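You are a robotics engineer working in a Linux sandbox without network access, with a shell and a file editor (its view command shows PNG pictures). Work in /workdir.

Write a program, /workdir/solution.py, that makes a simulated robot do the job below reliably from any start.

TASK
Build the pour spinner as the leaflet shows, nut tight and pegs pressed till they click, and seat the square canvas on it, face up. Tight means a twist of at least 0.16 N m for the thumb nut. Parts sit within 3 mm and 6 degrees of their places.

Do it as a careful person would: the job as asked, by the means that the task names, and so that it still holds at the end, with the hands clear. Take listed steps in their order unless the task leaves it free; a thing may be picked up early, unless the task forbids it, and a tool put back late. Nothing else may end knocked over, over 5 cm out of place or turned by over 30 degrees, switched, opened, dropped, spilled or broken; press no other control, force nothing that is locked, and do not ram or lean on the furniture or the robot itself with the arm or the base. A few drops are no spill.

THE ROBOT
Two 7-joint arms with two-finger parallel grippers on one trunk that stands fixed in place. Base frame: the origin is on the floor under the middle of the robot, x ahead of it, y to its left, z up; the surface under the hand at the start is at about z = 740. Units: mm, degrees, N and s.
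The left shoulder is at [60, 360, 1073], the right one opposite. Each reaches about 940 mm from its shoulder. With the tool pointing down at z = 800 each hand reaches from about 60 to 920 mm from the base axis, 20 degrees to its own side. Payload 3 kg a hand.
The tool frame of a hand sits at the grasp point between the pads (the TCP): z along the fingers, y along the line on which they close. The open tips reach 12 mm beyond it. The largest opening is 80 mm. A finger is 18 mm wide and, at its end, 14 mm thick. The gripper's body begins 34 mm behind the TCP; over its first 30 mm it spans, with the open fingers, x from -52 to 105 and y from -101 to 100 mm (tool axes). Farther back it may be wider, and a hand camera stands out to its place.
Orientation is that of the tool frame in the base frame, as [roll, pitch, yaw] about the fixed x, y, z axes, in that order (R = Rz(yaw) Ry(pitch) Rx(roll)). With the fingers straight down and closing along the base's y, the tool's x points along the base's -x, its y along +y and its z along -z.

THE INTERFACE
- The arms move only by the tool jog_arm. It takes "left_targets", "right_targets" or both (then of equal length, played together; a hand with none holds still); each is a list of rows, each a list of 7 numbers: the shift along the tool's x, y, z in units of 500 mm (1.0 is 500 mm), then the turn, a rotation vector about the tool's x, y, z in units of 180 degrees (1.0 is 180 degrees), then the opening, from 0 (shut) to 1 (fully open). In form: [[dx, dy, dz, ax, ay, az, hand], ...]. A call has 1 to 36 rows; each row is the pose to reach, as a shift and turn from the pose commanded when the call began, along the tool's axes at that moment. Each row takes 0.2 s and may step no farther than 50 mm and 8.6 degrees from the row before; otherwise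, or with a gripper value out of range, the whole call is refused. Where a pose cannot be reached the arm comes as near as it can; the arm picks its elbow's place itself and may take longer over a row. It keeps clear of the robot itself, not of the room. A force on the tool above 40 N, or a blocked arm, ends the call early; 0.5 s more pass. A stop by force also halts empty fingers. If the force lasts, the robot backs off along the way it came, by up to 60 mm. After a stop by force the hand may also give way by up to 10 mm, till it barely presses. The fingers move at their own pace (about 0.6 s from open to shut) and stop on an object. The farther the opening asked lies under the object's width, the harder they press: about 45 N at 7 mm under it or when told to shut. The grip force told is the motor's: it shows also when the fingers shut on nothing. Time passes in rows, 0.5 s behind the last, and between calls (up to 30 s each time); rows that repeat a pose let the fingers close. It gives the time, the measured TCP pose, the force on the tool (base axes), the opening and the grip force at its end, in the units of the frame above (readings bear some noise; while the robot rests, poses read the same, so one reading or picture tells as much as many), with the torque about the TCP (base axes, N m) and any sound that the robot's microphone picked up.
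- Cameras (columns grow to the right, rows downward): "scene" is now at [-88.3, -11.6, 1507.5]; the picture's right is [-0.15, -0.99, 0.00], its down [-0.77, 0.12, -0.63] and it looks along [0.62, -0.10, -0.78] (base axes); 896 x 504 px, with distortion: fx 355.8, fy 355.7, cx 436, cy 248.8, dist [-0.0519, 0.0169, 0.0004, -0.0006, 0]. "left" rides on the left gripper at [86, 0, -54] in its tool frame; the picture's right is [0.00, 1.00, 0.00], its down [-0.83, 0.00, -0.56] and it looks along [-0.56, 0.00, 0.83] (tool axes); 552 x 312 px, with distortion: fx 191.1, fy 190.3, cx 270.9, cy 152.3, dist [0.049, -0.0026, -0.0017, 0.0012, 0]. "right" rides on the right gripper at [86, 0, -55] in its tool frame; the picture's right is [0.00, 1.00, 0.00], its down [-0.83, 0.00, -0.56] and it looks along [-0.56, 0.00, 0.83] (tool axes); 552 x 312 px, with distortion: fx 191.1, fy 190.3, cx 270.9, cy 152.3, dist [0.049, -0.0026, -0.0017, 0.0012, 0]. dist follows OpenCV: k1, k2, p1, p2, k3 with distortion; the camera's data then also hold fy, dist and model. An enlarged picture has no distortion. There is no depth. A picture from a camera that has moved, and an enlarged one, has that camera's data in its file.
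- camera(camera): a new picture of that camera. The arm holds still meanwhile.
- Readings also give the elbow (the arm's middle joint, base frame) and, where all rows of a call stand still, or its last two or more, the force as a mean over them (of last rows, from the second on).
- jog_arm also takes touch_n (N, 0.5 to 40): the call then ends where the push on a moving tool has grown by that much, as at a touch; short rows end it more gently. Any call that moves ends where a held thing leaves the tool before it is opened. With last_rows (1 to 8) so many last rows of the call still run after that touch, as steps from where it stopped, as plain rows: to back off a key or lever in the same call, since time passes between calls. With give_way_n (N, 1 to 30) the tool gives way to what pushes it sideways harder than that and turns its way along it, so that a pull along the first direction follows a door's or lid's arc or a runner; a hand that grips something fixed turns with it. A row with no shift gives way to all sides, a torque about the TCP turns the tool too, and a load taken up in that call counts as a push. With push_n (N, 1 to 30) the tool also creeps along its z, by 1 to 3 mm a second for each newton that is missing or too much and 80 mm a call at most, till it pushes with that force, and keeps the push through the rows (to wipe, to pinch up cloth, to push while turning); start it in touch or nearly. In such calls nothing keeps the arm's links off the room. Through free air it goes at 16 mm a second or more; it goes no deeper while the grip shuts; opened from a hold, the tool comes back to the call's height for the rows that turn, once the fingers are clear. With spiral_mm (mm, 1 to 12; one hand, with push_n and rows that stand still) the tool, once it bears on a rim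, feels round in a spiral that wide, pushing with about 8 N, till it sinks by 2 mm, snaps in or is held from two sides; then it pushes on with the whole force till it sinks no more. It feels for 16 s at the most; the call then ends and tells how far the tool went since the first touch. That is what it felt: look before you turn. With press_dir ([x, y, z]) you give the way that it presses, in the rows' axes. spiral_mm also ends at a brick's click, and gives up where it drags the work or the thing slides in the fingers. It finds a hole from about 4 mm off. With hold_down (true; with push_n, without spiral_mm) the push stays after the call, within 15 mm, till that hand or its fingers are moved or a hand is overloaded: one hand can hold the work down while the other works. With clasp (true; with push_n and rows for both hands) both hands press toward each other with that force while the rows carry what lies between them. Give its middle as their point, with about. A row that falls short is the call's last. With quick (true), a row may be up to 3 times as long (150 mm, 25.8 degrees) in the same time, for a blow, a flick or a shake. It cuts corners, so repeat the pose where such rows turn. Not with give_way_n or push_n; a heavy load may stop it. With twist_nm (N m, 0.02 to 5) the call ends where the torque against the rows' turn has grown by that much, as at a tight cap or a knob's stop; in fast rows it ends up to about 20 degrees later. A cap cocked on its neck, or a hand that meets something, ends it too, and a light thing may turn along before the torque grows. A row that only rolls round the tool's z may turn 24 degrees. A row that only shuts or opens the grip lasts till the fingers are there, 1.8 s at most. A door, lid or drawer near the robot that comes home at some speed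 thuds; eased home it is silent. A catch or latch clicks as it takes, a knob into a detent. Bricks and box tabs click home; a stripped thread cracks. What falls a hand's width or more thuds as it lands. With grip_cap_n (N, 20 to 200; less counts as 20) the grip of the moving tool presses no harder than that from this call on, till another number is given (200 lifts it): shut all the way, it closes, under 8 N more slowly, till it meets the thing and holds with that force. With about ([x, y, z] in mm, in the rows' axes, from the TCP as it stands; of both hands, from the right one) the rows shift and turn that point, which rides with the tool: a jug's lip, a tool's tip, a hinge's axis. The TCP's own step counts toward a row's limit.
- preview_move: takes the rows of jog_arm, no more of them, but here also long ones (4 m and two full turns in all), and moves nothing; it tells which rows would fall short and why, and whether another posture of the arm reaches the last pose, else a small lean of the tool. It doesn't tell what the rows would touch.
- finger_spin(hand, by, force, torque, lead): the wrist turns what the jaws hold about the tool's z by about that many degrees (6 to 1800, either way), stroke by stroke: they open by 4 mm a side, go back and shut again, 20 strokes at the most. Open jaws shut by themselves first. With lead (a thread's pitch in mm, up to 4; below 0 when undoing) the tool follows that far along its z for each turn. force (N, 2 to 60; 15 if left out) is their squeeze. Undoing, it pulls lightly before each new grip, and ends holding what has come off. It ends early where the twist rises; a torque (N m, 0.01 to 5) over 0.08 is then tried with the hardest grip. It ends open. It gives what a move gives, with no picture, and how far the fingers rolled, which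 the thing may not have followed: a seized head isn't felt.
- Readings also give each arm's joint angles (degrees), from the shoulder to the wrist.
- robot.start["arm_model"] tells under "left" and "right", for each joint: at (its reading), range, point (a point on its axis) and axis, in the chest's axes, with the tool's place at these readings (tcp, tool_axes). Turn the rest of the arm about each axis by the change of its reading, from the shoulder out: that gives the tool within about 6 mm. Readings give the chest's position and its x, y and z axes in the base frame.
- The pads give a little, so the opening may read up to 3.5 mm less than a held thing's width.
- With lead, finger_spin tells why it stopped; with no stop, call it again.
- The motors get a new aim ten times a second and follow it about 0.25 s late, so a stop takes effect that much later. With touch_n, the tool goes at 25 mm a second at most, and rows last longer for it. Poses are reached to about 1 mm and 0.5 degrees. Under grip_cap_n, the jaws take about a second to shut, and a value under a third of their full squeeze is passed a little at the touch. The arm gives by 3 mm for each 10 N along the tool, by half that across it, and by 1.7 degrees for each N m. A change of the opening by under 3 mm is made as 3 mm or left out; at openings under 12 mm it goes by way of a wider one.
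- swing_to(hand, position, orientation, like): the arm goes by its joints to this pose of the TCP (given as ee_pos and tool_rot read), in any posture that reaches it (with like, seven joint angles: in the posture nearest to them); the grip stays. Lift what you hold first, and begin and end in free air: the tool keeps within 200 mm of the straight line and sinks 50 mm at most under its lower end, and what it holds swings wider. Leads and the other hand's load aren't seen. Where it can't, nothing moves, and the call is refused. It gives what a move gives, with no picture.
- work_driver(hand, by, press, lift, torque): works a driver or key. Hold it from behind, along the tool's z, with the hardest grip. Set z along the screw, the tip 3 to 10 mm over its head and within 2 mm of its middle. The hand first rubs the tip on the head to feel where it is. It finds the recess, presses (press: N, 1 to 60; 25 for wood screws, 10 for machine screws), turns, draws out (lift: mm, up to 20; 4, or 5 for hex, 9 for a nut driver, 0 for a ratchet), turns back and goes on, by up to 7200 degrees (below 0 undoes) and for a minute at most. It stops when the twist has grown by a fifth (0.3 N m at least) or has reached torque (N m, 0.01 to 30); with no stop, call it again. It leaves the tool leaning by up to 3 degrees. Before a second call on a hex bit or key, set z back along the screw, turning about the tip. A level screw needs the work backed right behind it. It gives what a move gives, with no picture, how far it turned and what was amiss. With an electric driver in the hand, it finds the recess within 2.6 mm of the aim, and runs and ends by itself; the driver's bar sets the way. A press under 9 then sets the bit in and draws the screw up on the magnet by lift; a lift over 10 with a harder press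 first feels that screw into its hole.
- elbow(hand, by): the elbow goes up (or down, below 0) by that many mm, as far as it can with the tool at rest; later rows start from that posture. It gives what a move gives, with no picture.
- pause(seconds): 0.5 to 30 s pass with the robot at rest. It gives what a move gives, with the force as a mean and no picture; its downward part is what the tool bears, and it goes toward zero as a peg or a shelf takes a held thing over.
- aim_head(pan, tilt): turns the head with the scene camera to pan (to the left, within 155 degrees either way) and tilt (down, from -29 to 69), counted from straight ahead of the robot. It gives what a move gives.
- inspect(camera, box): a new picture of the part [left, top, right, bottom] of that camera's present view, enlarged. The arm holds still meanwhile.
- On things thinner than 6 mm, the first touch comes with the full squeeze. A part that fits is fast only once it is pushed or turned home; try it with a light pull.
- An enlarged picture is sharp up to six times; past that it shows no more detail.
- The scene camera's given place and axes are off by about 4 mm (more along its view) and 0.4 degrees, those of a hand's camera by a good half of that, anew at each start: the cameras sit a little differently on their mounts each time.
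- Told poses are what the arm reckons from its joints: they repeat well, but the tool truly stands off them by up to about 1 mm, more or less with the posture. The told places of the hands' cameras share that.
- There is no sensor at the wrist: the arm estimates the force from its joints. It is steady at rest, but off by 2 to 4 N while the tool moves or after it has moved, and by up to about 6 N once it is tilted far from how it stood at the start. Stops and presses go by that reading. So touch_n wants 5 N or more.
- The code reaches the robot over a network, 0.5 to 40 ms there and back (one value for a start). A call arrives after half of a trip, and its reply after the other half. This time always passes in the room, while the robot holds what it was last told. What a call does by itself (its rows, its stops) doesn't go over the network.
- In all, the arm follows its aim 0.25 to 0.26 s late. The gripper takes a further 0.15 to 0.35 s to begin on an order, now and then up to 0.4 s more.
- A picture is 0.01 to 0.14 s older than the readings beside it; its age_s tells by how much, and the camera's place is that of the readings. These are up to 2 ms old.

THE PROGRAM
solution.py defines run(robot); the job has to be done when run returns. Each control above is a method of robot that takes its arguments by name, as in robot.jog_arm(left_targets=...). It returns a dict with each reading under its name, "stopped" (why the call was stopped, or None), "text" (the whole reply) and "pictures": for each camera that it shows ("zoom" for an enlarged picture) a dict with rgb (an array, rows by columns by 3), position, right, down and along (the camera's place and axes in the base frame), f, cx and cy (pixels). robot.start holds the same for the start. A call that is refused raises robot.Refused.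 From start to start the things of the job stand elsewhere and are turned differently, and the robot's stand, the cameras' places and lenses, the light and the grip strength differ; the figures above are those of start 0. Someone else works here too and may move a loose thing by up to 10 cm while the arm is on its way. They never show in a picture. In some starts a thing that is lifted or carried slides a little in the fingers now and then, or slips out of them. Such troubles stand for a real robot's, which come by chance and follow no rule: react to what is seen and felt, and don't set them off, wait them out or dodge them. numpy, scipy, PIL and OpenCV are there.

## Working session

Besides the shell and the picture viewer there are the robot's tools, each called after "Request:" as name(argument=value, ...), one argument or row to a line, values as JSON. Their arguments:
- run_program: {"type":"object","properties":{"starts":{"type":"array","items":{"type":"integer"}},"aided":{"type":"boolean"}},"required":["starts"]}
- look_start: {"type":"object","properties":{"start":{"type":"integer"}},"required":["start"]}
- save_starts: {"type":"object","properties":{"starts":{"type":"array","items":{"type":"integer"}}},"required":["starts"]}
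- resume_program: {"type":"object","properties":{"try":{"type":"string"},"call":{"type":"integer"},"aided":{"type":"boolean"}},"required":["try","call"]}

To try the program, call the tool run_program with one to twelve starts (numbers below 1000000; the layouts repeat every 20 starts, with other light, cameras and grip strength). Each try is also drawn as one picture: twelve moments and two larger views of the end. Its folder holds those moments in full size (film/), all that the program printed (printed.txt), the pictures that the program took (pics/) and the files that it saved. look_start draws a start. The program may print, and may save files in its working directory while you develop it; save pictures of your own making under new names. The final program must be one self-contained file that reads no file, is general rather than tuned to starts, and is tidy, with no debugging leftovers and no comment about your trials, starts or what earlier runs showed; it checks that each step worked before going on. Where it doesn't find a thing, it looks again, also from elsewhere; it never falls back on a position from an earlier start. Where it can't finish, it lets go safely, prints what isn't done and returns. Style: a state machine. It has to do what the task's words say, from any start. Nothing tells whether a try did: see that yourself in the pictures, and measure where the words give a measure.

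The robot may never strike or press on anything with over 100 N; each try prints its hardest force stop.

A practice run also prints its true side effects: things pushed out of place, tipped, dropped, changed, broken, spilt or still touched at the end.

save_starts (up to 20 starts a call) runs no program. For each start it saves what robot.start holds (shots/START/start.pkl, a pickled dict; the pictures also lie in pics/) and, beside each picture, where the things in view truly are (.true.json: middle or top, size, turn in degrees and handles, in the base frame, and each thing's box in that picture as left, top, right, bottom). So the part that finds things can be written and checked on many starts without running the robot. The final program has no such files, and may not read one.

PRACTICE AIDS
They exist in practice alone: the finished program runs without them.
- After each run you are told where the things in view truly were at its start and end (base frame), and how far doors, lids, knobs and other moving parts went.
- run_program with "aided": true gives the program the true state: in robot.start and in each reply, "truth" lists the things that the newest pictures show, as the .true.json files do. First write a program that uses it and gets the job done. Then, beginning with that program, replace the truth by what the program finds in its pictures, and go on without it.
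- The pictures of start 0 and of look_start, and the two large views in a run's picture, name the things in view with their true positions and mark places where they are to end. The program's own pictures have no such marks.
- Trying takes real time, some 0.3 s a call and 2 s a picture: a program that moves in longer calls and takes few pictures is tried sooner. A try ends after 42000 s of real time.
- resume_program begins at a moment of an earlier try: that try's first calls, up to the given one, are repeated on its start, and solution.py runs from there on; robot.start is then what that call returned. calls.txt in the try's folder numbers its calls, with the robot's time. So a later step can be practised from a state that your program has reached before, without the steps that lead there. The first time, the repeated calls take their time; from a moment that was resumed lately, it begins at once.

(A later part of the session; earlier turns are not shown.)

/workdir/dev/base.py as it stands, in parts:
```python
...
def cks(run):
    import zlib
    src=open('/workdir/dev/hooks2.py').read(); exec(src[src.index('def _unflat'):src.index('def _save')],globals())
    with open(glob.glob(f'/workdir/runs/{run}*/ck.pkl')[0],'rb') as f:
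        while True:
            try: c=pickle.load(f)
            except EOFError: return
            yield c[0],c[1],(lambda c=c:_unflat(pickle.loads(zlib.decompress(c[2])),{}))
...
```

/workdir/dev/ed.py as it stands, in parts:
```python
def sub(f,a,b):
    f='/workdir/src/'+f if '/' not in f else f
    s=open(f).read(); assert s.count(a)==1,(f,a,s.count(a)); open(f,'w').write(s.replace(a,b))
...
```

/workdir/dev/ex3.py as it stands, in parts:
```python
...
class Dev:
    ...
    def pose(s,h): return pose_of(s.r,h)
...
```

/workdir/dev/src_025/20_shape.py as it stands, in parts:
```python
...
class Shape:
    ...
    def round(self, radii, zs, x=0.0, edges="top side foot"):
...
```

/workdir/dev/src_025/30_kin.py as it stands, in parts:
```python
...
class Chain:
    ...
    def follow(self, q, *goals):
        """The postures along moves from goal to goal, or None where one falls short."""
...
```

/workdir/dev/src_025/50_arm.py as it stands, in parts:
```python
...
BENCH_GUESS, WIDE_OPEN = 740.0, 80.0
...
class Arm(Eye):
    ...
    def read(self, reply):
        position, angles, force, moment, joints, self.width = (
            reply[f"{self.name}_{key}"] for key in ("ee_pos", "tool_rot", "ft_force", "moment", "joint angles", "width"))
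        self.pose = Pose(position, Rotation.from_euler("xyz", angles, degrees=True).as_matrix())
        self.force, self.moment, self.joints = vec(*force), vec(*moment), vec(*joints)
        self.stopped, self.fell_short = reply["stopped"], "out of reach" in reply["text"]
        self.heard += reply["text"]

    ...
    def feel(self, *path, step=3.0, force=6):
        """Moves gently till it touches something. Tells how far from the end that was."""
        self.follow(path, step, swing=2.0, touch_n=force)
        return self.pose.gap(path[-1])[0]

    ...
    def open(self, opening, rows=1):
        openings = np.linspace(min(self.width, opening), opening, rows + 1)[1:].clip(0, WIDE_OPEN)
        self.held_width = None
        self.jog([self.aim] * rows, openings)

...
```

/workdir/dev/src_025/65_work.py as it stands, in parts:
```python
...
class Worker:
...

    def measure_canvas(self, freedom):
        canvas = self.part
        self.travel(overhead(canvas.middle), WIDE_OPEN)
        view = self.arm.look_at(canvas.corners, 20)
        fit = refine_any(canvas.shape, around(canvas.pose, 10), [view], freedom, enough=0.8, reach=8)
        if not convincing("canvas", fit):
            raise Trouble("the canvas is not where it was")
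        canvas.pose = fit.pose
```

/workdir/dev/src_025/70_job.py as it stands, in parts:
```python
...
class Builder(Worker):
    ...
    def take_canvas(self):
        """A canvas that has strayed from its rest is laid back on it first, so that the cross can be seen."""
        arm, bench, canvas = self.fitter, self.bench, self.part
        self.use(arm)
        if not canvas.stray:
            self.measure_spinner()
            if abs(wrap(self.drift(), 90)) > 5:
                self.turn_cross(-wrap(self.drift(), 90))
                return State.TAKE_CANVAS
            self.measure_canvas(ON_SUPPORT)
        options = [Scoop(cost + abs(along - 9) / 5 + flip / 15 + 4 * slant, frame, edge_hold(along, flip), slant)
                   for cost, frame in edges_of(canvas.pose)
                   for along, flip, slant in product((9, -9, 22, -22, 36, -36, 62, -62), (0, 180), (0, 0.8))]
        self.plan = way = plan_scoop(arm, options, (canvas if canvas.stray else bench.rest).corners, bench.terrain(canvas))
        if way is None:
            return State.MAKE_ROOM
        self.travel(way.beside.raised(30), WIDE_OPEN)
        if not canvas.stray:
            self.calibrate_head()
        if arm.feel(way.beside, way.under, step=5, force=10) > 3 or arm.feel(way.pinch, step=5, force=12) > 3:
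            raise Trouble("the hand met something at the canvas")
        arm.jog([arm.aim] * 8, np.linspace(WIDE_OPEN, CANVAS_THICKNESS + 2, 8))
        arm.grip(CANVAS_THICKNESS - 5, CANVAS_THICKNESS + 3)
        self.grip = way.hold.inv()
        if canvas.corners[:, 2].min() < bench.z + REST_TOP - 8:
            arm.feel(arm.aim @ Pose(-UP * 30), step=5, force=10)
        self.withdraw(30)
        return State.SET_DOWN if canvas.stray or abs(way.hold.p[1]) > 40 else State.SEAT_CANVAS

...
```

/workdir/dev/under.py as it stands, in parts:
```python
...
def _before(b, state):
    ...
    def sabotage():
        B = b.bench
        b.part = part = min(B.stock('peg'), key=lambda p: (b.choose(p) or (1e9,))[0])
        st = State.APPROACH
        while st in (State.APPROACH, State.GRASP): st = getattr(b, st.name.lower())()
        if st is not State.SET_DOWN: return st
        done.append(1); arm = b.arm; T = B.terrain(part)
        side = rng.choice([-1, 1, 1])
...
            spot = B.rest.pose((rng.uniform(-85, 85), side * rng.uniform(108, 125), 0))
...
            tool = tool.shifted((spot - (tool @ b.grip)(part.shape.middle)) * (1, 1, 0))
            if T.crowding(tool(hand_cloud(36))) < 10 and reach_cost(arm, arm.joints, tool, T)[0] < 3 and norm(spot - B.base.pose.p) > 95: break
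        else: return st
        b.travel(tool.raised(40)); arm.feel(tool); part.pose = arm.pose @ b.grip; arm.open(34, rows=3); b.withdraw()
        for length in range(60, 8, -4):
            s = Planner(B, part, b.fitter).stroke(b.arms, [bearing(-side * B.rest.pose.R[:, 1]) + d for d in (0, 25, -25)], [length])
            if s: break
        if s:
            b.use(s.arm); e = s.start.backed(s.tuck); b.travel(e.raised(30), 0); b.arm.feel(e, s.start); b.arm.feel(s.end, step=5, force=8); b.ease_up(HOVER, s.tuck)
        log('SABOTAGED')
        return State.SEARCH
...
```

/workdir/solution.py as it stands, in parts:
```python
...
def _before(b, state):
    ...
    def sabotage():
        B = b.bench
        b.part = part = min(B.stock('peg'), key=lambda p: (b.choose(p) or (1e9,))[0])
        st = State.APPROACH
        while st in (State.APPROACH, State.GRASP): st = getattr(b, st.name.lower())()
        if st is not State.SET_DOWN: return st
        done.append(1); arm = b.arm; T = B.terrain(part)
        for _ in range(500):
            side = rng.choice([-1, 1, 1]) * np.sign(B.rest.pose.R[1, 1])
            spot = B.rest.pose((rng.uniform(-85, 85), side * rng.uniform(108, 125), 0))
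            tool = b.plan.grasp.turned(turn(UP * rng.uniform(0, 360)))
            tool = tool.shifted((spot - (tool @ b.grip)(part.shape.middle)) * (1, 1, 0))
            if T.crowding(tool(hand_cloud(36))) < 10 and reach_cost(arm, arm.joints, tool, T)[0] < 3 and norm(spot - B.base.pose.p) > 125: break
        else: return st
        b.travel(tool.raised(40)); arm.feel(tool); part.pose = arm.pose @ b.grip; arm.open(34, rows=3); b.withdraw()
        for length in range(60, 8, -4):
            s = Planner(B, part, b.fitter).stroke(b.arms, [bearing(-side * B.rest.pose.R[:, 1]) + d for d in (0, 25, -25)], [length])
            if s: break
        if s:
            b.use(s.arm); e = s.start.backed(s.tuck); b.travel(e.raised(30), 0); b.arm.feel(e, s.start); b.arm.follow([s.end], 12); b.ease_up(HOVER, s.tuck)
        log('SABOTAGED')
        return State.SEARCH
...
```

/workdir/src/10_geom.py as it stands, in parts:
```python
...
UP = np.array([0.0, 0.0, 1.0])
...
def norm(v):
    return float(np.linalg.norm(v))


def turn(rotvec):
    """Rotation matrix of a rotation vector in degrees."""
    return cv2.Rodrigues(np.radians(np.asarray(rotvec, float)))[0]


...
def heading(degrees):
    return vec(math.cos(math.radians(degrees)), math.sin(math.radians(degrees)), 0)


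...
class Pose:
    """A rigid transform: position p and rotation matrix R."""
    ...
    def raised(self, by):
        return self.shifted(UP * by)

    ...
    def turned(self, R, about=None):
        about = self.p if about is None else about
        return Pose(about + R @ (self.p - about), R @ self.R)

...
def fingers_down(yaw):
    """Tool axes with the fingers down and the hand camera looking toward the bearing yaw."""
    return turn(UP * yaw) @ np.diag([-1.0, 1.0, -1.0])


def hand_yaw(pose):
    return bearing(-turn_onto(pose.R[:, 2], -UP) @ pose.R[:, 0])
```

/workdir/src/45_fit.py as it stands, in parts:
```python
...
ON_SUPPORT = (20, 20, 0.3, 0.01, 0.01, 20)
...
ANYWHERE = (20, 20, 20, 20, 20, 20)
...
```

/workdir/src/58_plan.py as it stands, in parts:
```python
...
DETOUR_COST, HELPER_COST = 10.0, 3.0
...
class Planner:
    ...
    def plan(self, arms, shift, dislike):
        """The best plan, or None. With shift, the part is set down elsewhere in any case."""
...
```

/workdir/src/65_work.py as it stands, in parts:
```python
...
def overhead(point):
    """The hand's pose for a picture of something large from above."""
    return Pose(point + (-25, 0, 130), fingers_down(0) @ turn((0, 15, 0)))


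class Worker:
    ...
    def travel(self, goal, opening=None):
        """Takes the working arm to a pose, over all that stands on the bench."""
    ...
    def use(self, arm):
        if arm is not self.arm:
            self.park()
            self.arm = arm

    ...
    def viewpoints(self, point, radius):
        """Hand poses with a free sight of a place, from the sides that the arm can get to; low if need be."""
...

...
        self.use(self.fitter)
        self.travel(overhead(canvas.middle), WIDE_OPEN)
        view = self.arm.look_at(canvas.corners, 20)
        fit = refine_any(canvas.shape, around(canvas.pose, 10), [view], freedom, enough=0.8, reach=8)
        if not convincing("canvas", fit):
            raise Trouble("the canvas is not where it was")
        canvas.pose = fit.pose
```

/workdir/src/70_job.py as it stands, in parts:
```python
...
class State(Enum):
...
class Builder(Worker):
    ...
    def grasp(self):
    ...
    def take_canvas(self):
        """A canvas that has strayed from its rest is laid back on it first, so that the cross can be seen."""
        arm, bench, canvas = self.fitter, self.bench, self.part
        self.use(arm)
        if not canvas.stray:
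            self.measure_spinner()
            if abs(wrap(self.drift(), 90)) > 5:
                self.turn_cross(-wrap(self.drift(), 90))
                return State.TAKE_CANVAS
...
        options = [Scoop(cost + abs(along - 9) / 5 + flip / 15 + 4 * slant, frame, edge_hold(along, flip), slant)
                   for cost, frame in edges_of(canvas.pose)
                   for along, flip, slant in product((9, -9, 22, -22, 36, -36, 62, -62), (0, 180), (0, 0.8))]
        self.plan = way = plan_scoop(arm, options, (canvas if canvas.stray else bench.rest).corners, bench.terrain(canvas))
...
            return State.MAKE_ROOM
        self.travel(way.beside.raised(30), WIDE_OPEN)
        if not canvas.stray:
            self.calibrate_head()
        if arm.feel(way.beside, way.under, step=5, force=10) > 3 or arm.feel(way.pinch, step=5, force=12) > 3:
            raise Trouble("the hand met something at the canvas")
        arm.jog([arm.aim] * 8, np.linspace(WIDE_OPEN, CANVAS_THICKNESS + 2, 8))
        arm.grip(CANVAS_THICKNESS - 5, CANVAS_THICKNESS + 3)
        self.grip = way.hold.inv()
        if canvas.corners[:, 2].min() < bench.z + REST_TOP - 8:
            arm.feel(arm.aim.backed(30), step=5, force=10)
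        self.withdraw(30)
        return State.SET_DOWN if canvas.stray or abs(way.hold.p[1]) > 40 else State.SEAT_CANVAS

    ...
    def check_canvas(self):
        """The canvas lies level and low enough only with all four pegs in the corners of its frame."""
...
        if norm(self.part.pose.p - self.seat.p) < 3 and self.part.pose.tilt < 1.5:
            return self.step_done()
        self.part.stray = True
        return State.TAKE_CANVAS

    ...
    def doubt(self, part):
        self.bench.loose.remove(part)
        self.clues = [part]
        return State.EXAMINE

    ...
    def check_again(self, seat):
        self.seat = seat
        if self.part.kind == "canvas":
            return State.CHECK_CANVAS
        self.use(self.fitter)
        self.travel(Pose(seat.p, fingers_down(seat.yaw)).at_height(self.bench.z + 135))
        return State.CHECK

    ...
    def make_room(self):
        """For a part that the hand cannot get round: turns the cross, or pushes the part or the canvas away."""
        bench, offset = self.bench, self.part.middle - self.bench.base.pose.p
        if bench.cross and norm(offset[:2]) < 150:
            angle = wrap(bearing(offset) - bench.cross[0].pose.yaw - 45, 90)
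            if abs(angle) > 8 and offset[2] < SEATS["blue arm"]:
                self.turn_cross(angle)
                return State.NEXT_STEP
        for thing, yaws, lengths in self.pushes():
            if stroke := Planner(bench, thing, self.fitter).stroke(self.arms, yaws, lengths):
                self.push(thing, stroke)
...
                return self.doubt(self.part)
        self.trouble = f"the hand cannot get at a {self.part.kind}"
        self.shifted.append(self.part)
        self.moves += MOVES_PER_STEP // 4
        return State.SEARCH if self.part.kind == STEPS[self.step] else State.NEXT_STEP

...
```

```bash
cd /workdir && cat > /tmp/e5.py <<'EOF'
exec(open('/workdir/dev/ed.py').read())
sub('65_work.py','''    def measure_canvas(self, freedom):
        canvas = self.part
''','''    def measure_canvas(self, canvas, freedom):
''')
sub('70_job.py','self.measure_canvas(ON_SUPPORT)','self.measure_canvas(canvas, ON_SUPPORT)')
sub('70_job.py','''        self.use(self.fitter)
        self.measure_canvas(ANYWHERE)''','''        self.measure_canvas(self.part, ANYWHERE)''')
sub('65_work.py','''        self.travel(overhead(canvas.middle), WIDE_OPEN)''','''        self.use(self.fitter)
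        self.travel(overhead(canvas.middle), WIDE_OPEN)''')
sub('70_job.py','''                return State.REVIEW if thing is self.part else self.doubt(self.part)
''','''                if thing is not self.part:
                    self.measure_canvas(thing, ON_SUPPORT)
                return self.doubt(self.part)
''')
sub('70_job.py','''        if way is None:
            return State.MAKE_ROOM
''','''        off_centre = not canvas.stray and norm((canvas.pose.p - bench.rest.pose.p)[:2]) > 12
        if way is None or (way.cost > DETOUR_COST and off_centre and canvas not in self.shifted):
            return State.MAKE_ROOM
''')
sub('/workdir/dev/under.py','''        for _ in range(500):
            side = rng.choice([-1, 1, 1]) * np.sign(B.rest.pose.R[1, 1])
''','''        side = rng.choice([-1, 1, 1])
        for _ in range(1500):
''')
sub('/workdir/dev/under.py','''            tool = b.plan.grasp.turned(turn(UP * rng.uniform(0, 360)))
''','''            tool = Pose(UP * (B.z + 16), fingers_down(rng.uniform(0, 360)))
            tool = tool.raised(max(0, B.z + .5 - (tool @ b.grip)(part.shape.corners)[:, 2].min()))
''')
sub('/workdir/dev/under.py','> 125: break','> 95: break')
sub('/workdir/dev/under.py','b.arm.follow([s.end], 12)','b.arm.feel(s.end, step=5, force=8)')
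EOF
python3 /tmp/e5.py; python3 dev/c2.py go; cat > dev/d5.py <<'EOF'
exec(open('/workdir/dev/base.py').read())
for run in ('026_start105','026_start107','026_start120','026_start124'):
    b=[f for n,name,f in cks(run) if name=='examine'][-3]()
    B=b.bench; base=B.base.pose.p
    for p in [B.rest.pose(80*heading(y)+UP*12) for y in range(0,360,60)]+[base+70*heading(y)+UP*20 for y in range(0,360,90)]:
        b.arm=min(b.arms,key=lambda arm: norm(arm.chain.shoulder-p)+40*(arm is b.helper)); t=time.time()
        print(run[-3:],p.round(),b.arm.name,[(round(hand_yaw(v)),round(norm((v.p-p)[:2])),round(v.p[2]-B.z)) for v in b.viewpoints(p,19)],round(time.time()-t,1))
EOF
python3 dev/d5.py
```

```text
020_start20 428 peg 0 s=0.90 ('err', array([ 0.1,  0.4, -0.4]), 'tilt 90', 90) 9.8s
022_start62 110 peg 0 s=0.65 ('err', array([ 0.3,  0.1, -0.1]), 'tilt 90', 90) 5.5s
022_start62 144 peg 0 s=0.70 ('err', array([-0.3, -0.3, -0.5]), 'tilt 90', 90) 5.9s
022_start62 179 peg 0 s=0.84 ('err', array([58.5, 45. , -0.8]), 'tilt 90', 90) 10.4s
022_start62 179 peg 0 s=0.84 ('err', array([ 0.5,  0. , -0.8]), 'tilt 90', 90) 10.6s
022_start62 279 peg 0 s=0.81 ('err', array([ 0.6,  0.3, -0.6]), 'tilt 90', 90) 13.2s
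022_start62 279 peg 0 s=0.81 ('err', array([-57.4, -44.7,  -0.6]), 'tilt 90', 90) 10.4s
022_start62 415 peg 0 s=0.82 ('err', array([-0. , -0.3, -0.4]), 'tilt 90', 90) 6.4s
022_start63 54 ring 0 s=0.84 ('err', array([-0.2,  0.4,  0.3]), 'tilt 180', 0) 7.0s
022_start63 261 ring 0 s=0.88 ('err', array([-0.4,  0.5,  0.3]), 'tilt 0', 0) 7.6s
022_start66 618 peg 0 s=0.92 ('err', array([0.2, 0.7, 0.8]), 'tilt 90', 90) 11.5s
022_start68 55 ring 0 s=0.89 ('err', array([-0.3, -0. ,  0.5]), 'tilt 0', 0) 7.2s
022_start68 480 ring 0 s=0.90 ('err', array([-0.4, -0.1,  0.7]), 'tilt 0', 0) 7.2s
022_start69 55 ring 0 s=0.88 ('err', array([-1.2,  0.4, -0.5]), 'tilt 1', 0) 7.7s
105 [ 794. -437.  753.] right [(109, 13, 91), (144, 13, 91), (179, 13, 91)] 0.1
105 [ 794. -357.  753.] right [(-95, 50, 83)] 0.1
105 [ 725. -317.  753.] right [(-91, 50, 77)] 0.1
105 [ 655. -357.  753.] right [(-95, 50, 77), (-60, 13, 91), (-25, 13, 91), (10, 13, 91)] 0.1
105 [ 655. -437.  753.] right [(3, 100, 47), (38, 50, 77), (73, 50, 77), (108, 100, 77)] 0.1
105 [ 725. -477.  753.] right [(35, 50, 77), (70, 50, 77), (105, 100, 47)] 0.1
105 [ 780. -139.  761.] right [(-78, 13, 110), (-43, 13, 123), (-8, 13, 123), (27, 13, 123), (62, 13, 110), (97, 13, 110), (132, 13, 104), (167, 13, 123), (-158, 13, 123)] 0.1
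105 [710. -69. 761.] right [(-71, 13, 123), (-36, 13, 123), (-1, 13, 110), (34, 13, 110), (69, 13, 123), (104, 13, 123), (139, 13, 114), (174, 13, 110), (-151, 13, 123)] 0.1
105 [ 640. -139.  761.] right [(-74, 13, 110), (-39, 13, 123), (-4, 13, 123), (31, 13, 123), (66, 13, 114), (101, 13, 110), (136, 13, 123), (171, 13, 123), (-154, 13, 123)] 0.2
105 [ 710. -209.  761.] right [(-82, 13, 123), (-47, 13, 123), (-12, 13, 110), (23, 13, 114), (58, 13, 123), (93, 13, 123), (128, 13, 104), (163, 13, 110), (-162, 13, 110)] 0.2
107 [ 701. -377.  753.] right [(-96, 50, 77), (149, 13, 91), (-176, 13, 91)] 0.1
107 [ 644. -321.  753.] right [(-91, 50, 77), (-56, 50, 77)] 0.1
107 [ 567. -342.  753.] right [(-93, 50, 77), (-58, 50, 77), (-23, 100, 77)] 0.1
107 [ 547. -420.  753.] right [(-32, 13, 91), (3, 13, 91), (38, 13, 91), (73, 50, 77)] 0.1
107 [ 604. -476.  753.] right [(68, 100, 47), (103, 50, 77), (138, 50, 77)] 0.1
107 [ 681. -454.  753.] right [(71, 50, 77), (106, 50, 77), (141, 50, 77)] 0.1
107 [ 680. -140.  761.] right [(-75, 13, 110), (-40, 13, 123), (-5, 13, 123), (30, 13, 123), (65, 13, 110), (100, 13, 110), (135, 13, 104), (170, 13, 123), (-155, 13, 123)] 0.2
107 [610. -70. 761.] right [(-67, 13, 123), (-32, 13, 123), (3, 13, 110), (38, 13, 114), (73, 13, 123), (108, 13, 123), (143, 13, 114), (178, 13, 110), (-147, 13, 123)] 0.1
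107 [ 540. -140.  761.] right [(-70, 13, 110), (-35, 13, 123), (0, 13, 123), (35, 13, 123), (70, 13, 110), (105, 13, 110), (140, 13, 123), (175, 13, 123), (-150, 13, 123)] 0.1
107 [ 610. -210.  761.] right [(-80, 13, 123), (-45, 13, 123), (-10, 13, 110), (25, 13, 114), (60, 13, 123), (95, 13, 123), (130, 13, 104), (165, 13, 110), (-160, 13, 110)] 0.1
120 [ 709. -339.  752.] right [(117, 50, 77), (152, 13, 91), (-173, 13, 91)] 0.1
120 [ 672. -267.  752.] right [(-86, 13, 91), (-51, 13, 91), (-16, 13, 91), (19, 13, 91), (159, 13, 91), (-166, 13, 91)] 0.1
120 [ 592. -263.  752.] right [(-85, 13, 91), (-50, 13, 91), (-15, 13, 91), (20, 13, 91), (160, 13, 91), (-165, 13, 91)] 0.1
120 [ 549. -330.  752.] right [(-57, 13, 91), (-22, 13, 91), (13, 13, 91), (48, 13, 91)] 0.1
120 [ 585. -402.  752.] right [] 0.1
120 [ 665. -406.  752.] right [] 0.1
120 [680. -91. 760.] right [(-72, 13, 110), (-37, 13, 123), (-2, 13, 123), (33, 13, 114), (68, 13, 110), (103, 13, 110), (138, 13, 104), (173, 13, 123), (-152, 13, 123)] 0.1
120 [610. -21. 760.] right [(-63, 13, 123), (-28, 13, 114), (7, 13, 110), (42, 13, 114), (77, 13, 123), (112, 13, 123), (147, 13, 110), (-178, 13, 110), (-143, 13, 123)] 0.1
120 [540. -91. 760.] right [(-66, 13, 114), (-31, 13, 123), (4, 13, 123), (39, 13, 123), (74, 13, 110), (109, 13, 110), (144, 13, 123), (179, 13, 123), (-146, 13, 123)] 0.1
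120 [ 610. -161.  760.] right [(-75, 13, 123), (-40, 13, 114), (-5, 13, 110), (30, 13, 114), (65, 13, 123), (100, 13, 123), (135, 13, 104), (170, 13, 110), (-155, 13, 110)] 0.2
124 [ 764. -305.  752.] right [(119, 50, 117), (154, 13, 91), (-171, 13, 126)] 0.1
124 [ 730. -233.  752.] right [] 0.1
124 [ 650. -226.  752.] right [(-82, 100, 123)] 0.1
124 [ 605. -292.  752.] right [(-53, 13, 91), (-18, 13, 91), (17, 13, 91), (52, 50, 77)] 0.2
124 [ 639. -364.  752.] right [(45, 100, 47), (80, 50, 77), (115, 50, 77)] 0.1
124 [ 719. -371.  752.] right [(44, 100, 77), (79, 50, 77), (114, 50, 77)] 0.1
124 [730. -90. 760.] right [(-73, 13, 110), (-38, 13, 123), (-3, 13, 123), (32, 13, 114), (67, 13, 110), (102, 13, 110), (137, 13, 104), (172, 13, 123), (-153, 13, 123)] 0.2
124 [660. -20. 760.] right [(-65, 13, 123), (-30, 13, 123), (5, 13, 110), (40, 13, 114), (75, 13, 123), (110, 13, 123), (145, 13, 114), (180, 13, 110), (-145, 13, 123)] 0.2
124 [590. -90. 760.] right [(-68, 13, 114), (-33, 13, 123), (2, 13, 123), (37, 13, 123), (72, 13, 110), (107, 13, 110), (142, 13, 123), (177, 13, 123), (-148, 13, 123)] 0.2
124 [ 660. -160.  760.] right [(-77, 13, 123), (-42, 13, 114), (-7, 13, 110), (28, 13, 114), (63, 13, 123), (98, 13, 123), (133, 13, 104), (168, 13, 110), (-157, 13, 110)] 0.2
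```

```bash
cd /workdir && ls && wc -l src/*
```

```text
dev
pics
runs
shots
solution.py
src
start0
    15 src/00_head.py
   110 src/10_geom.py
   116 src/20_shape.py
   114 src/25_kit.py
    71 src/30_kin.py
   139 src/40_view.py
   230 src/45_fit.py
    71 src/46_bulk.py
   191 src/50_arm.py
   166 src/55_bench.py
   243 src/58_plan.py
   330 src/65_work.py
   531 src/70_job.py
  2327 total
```

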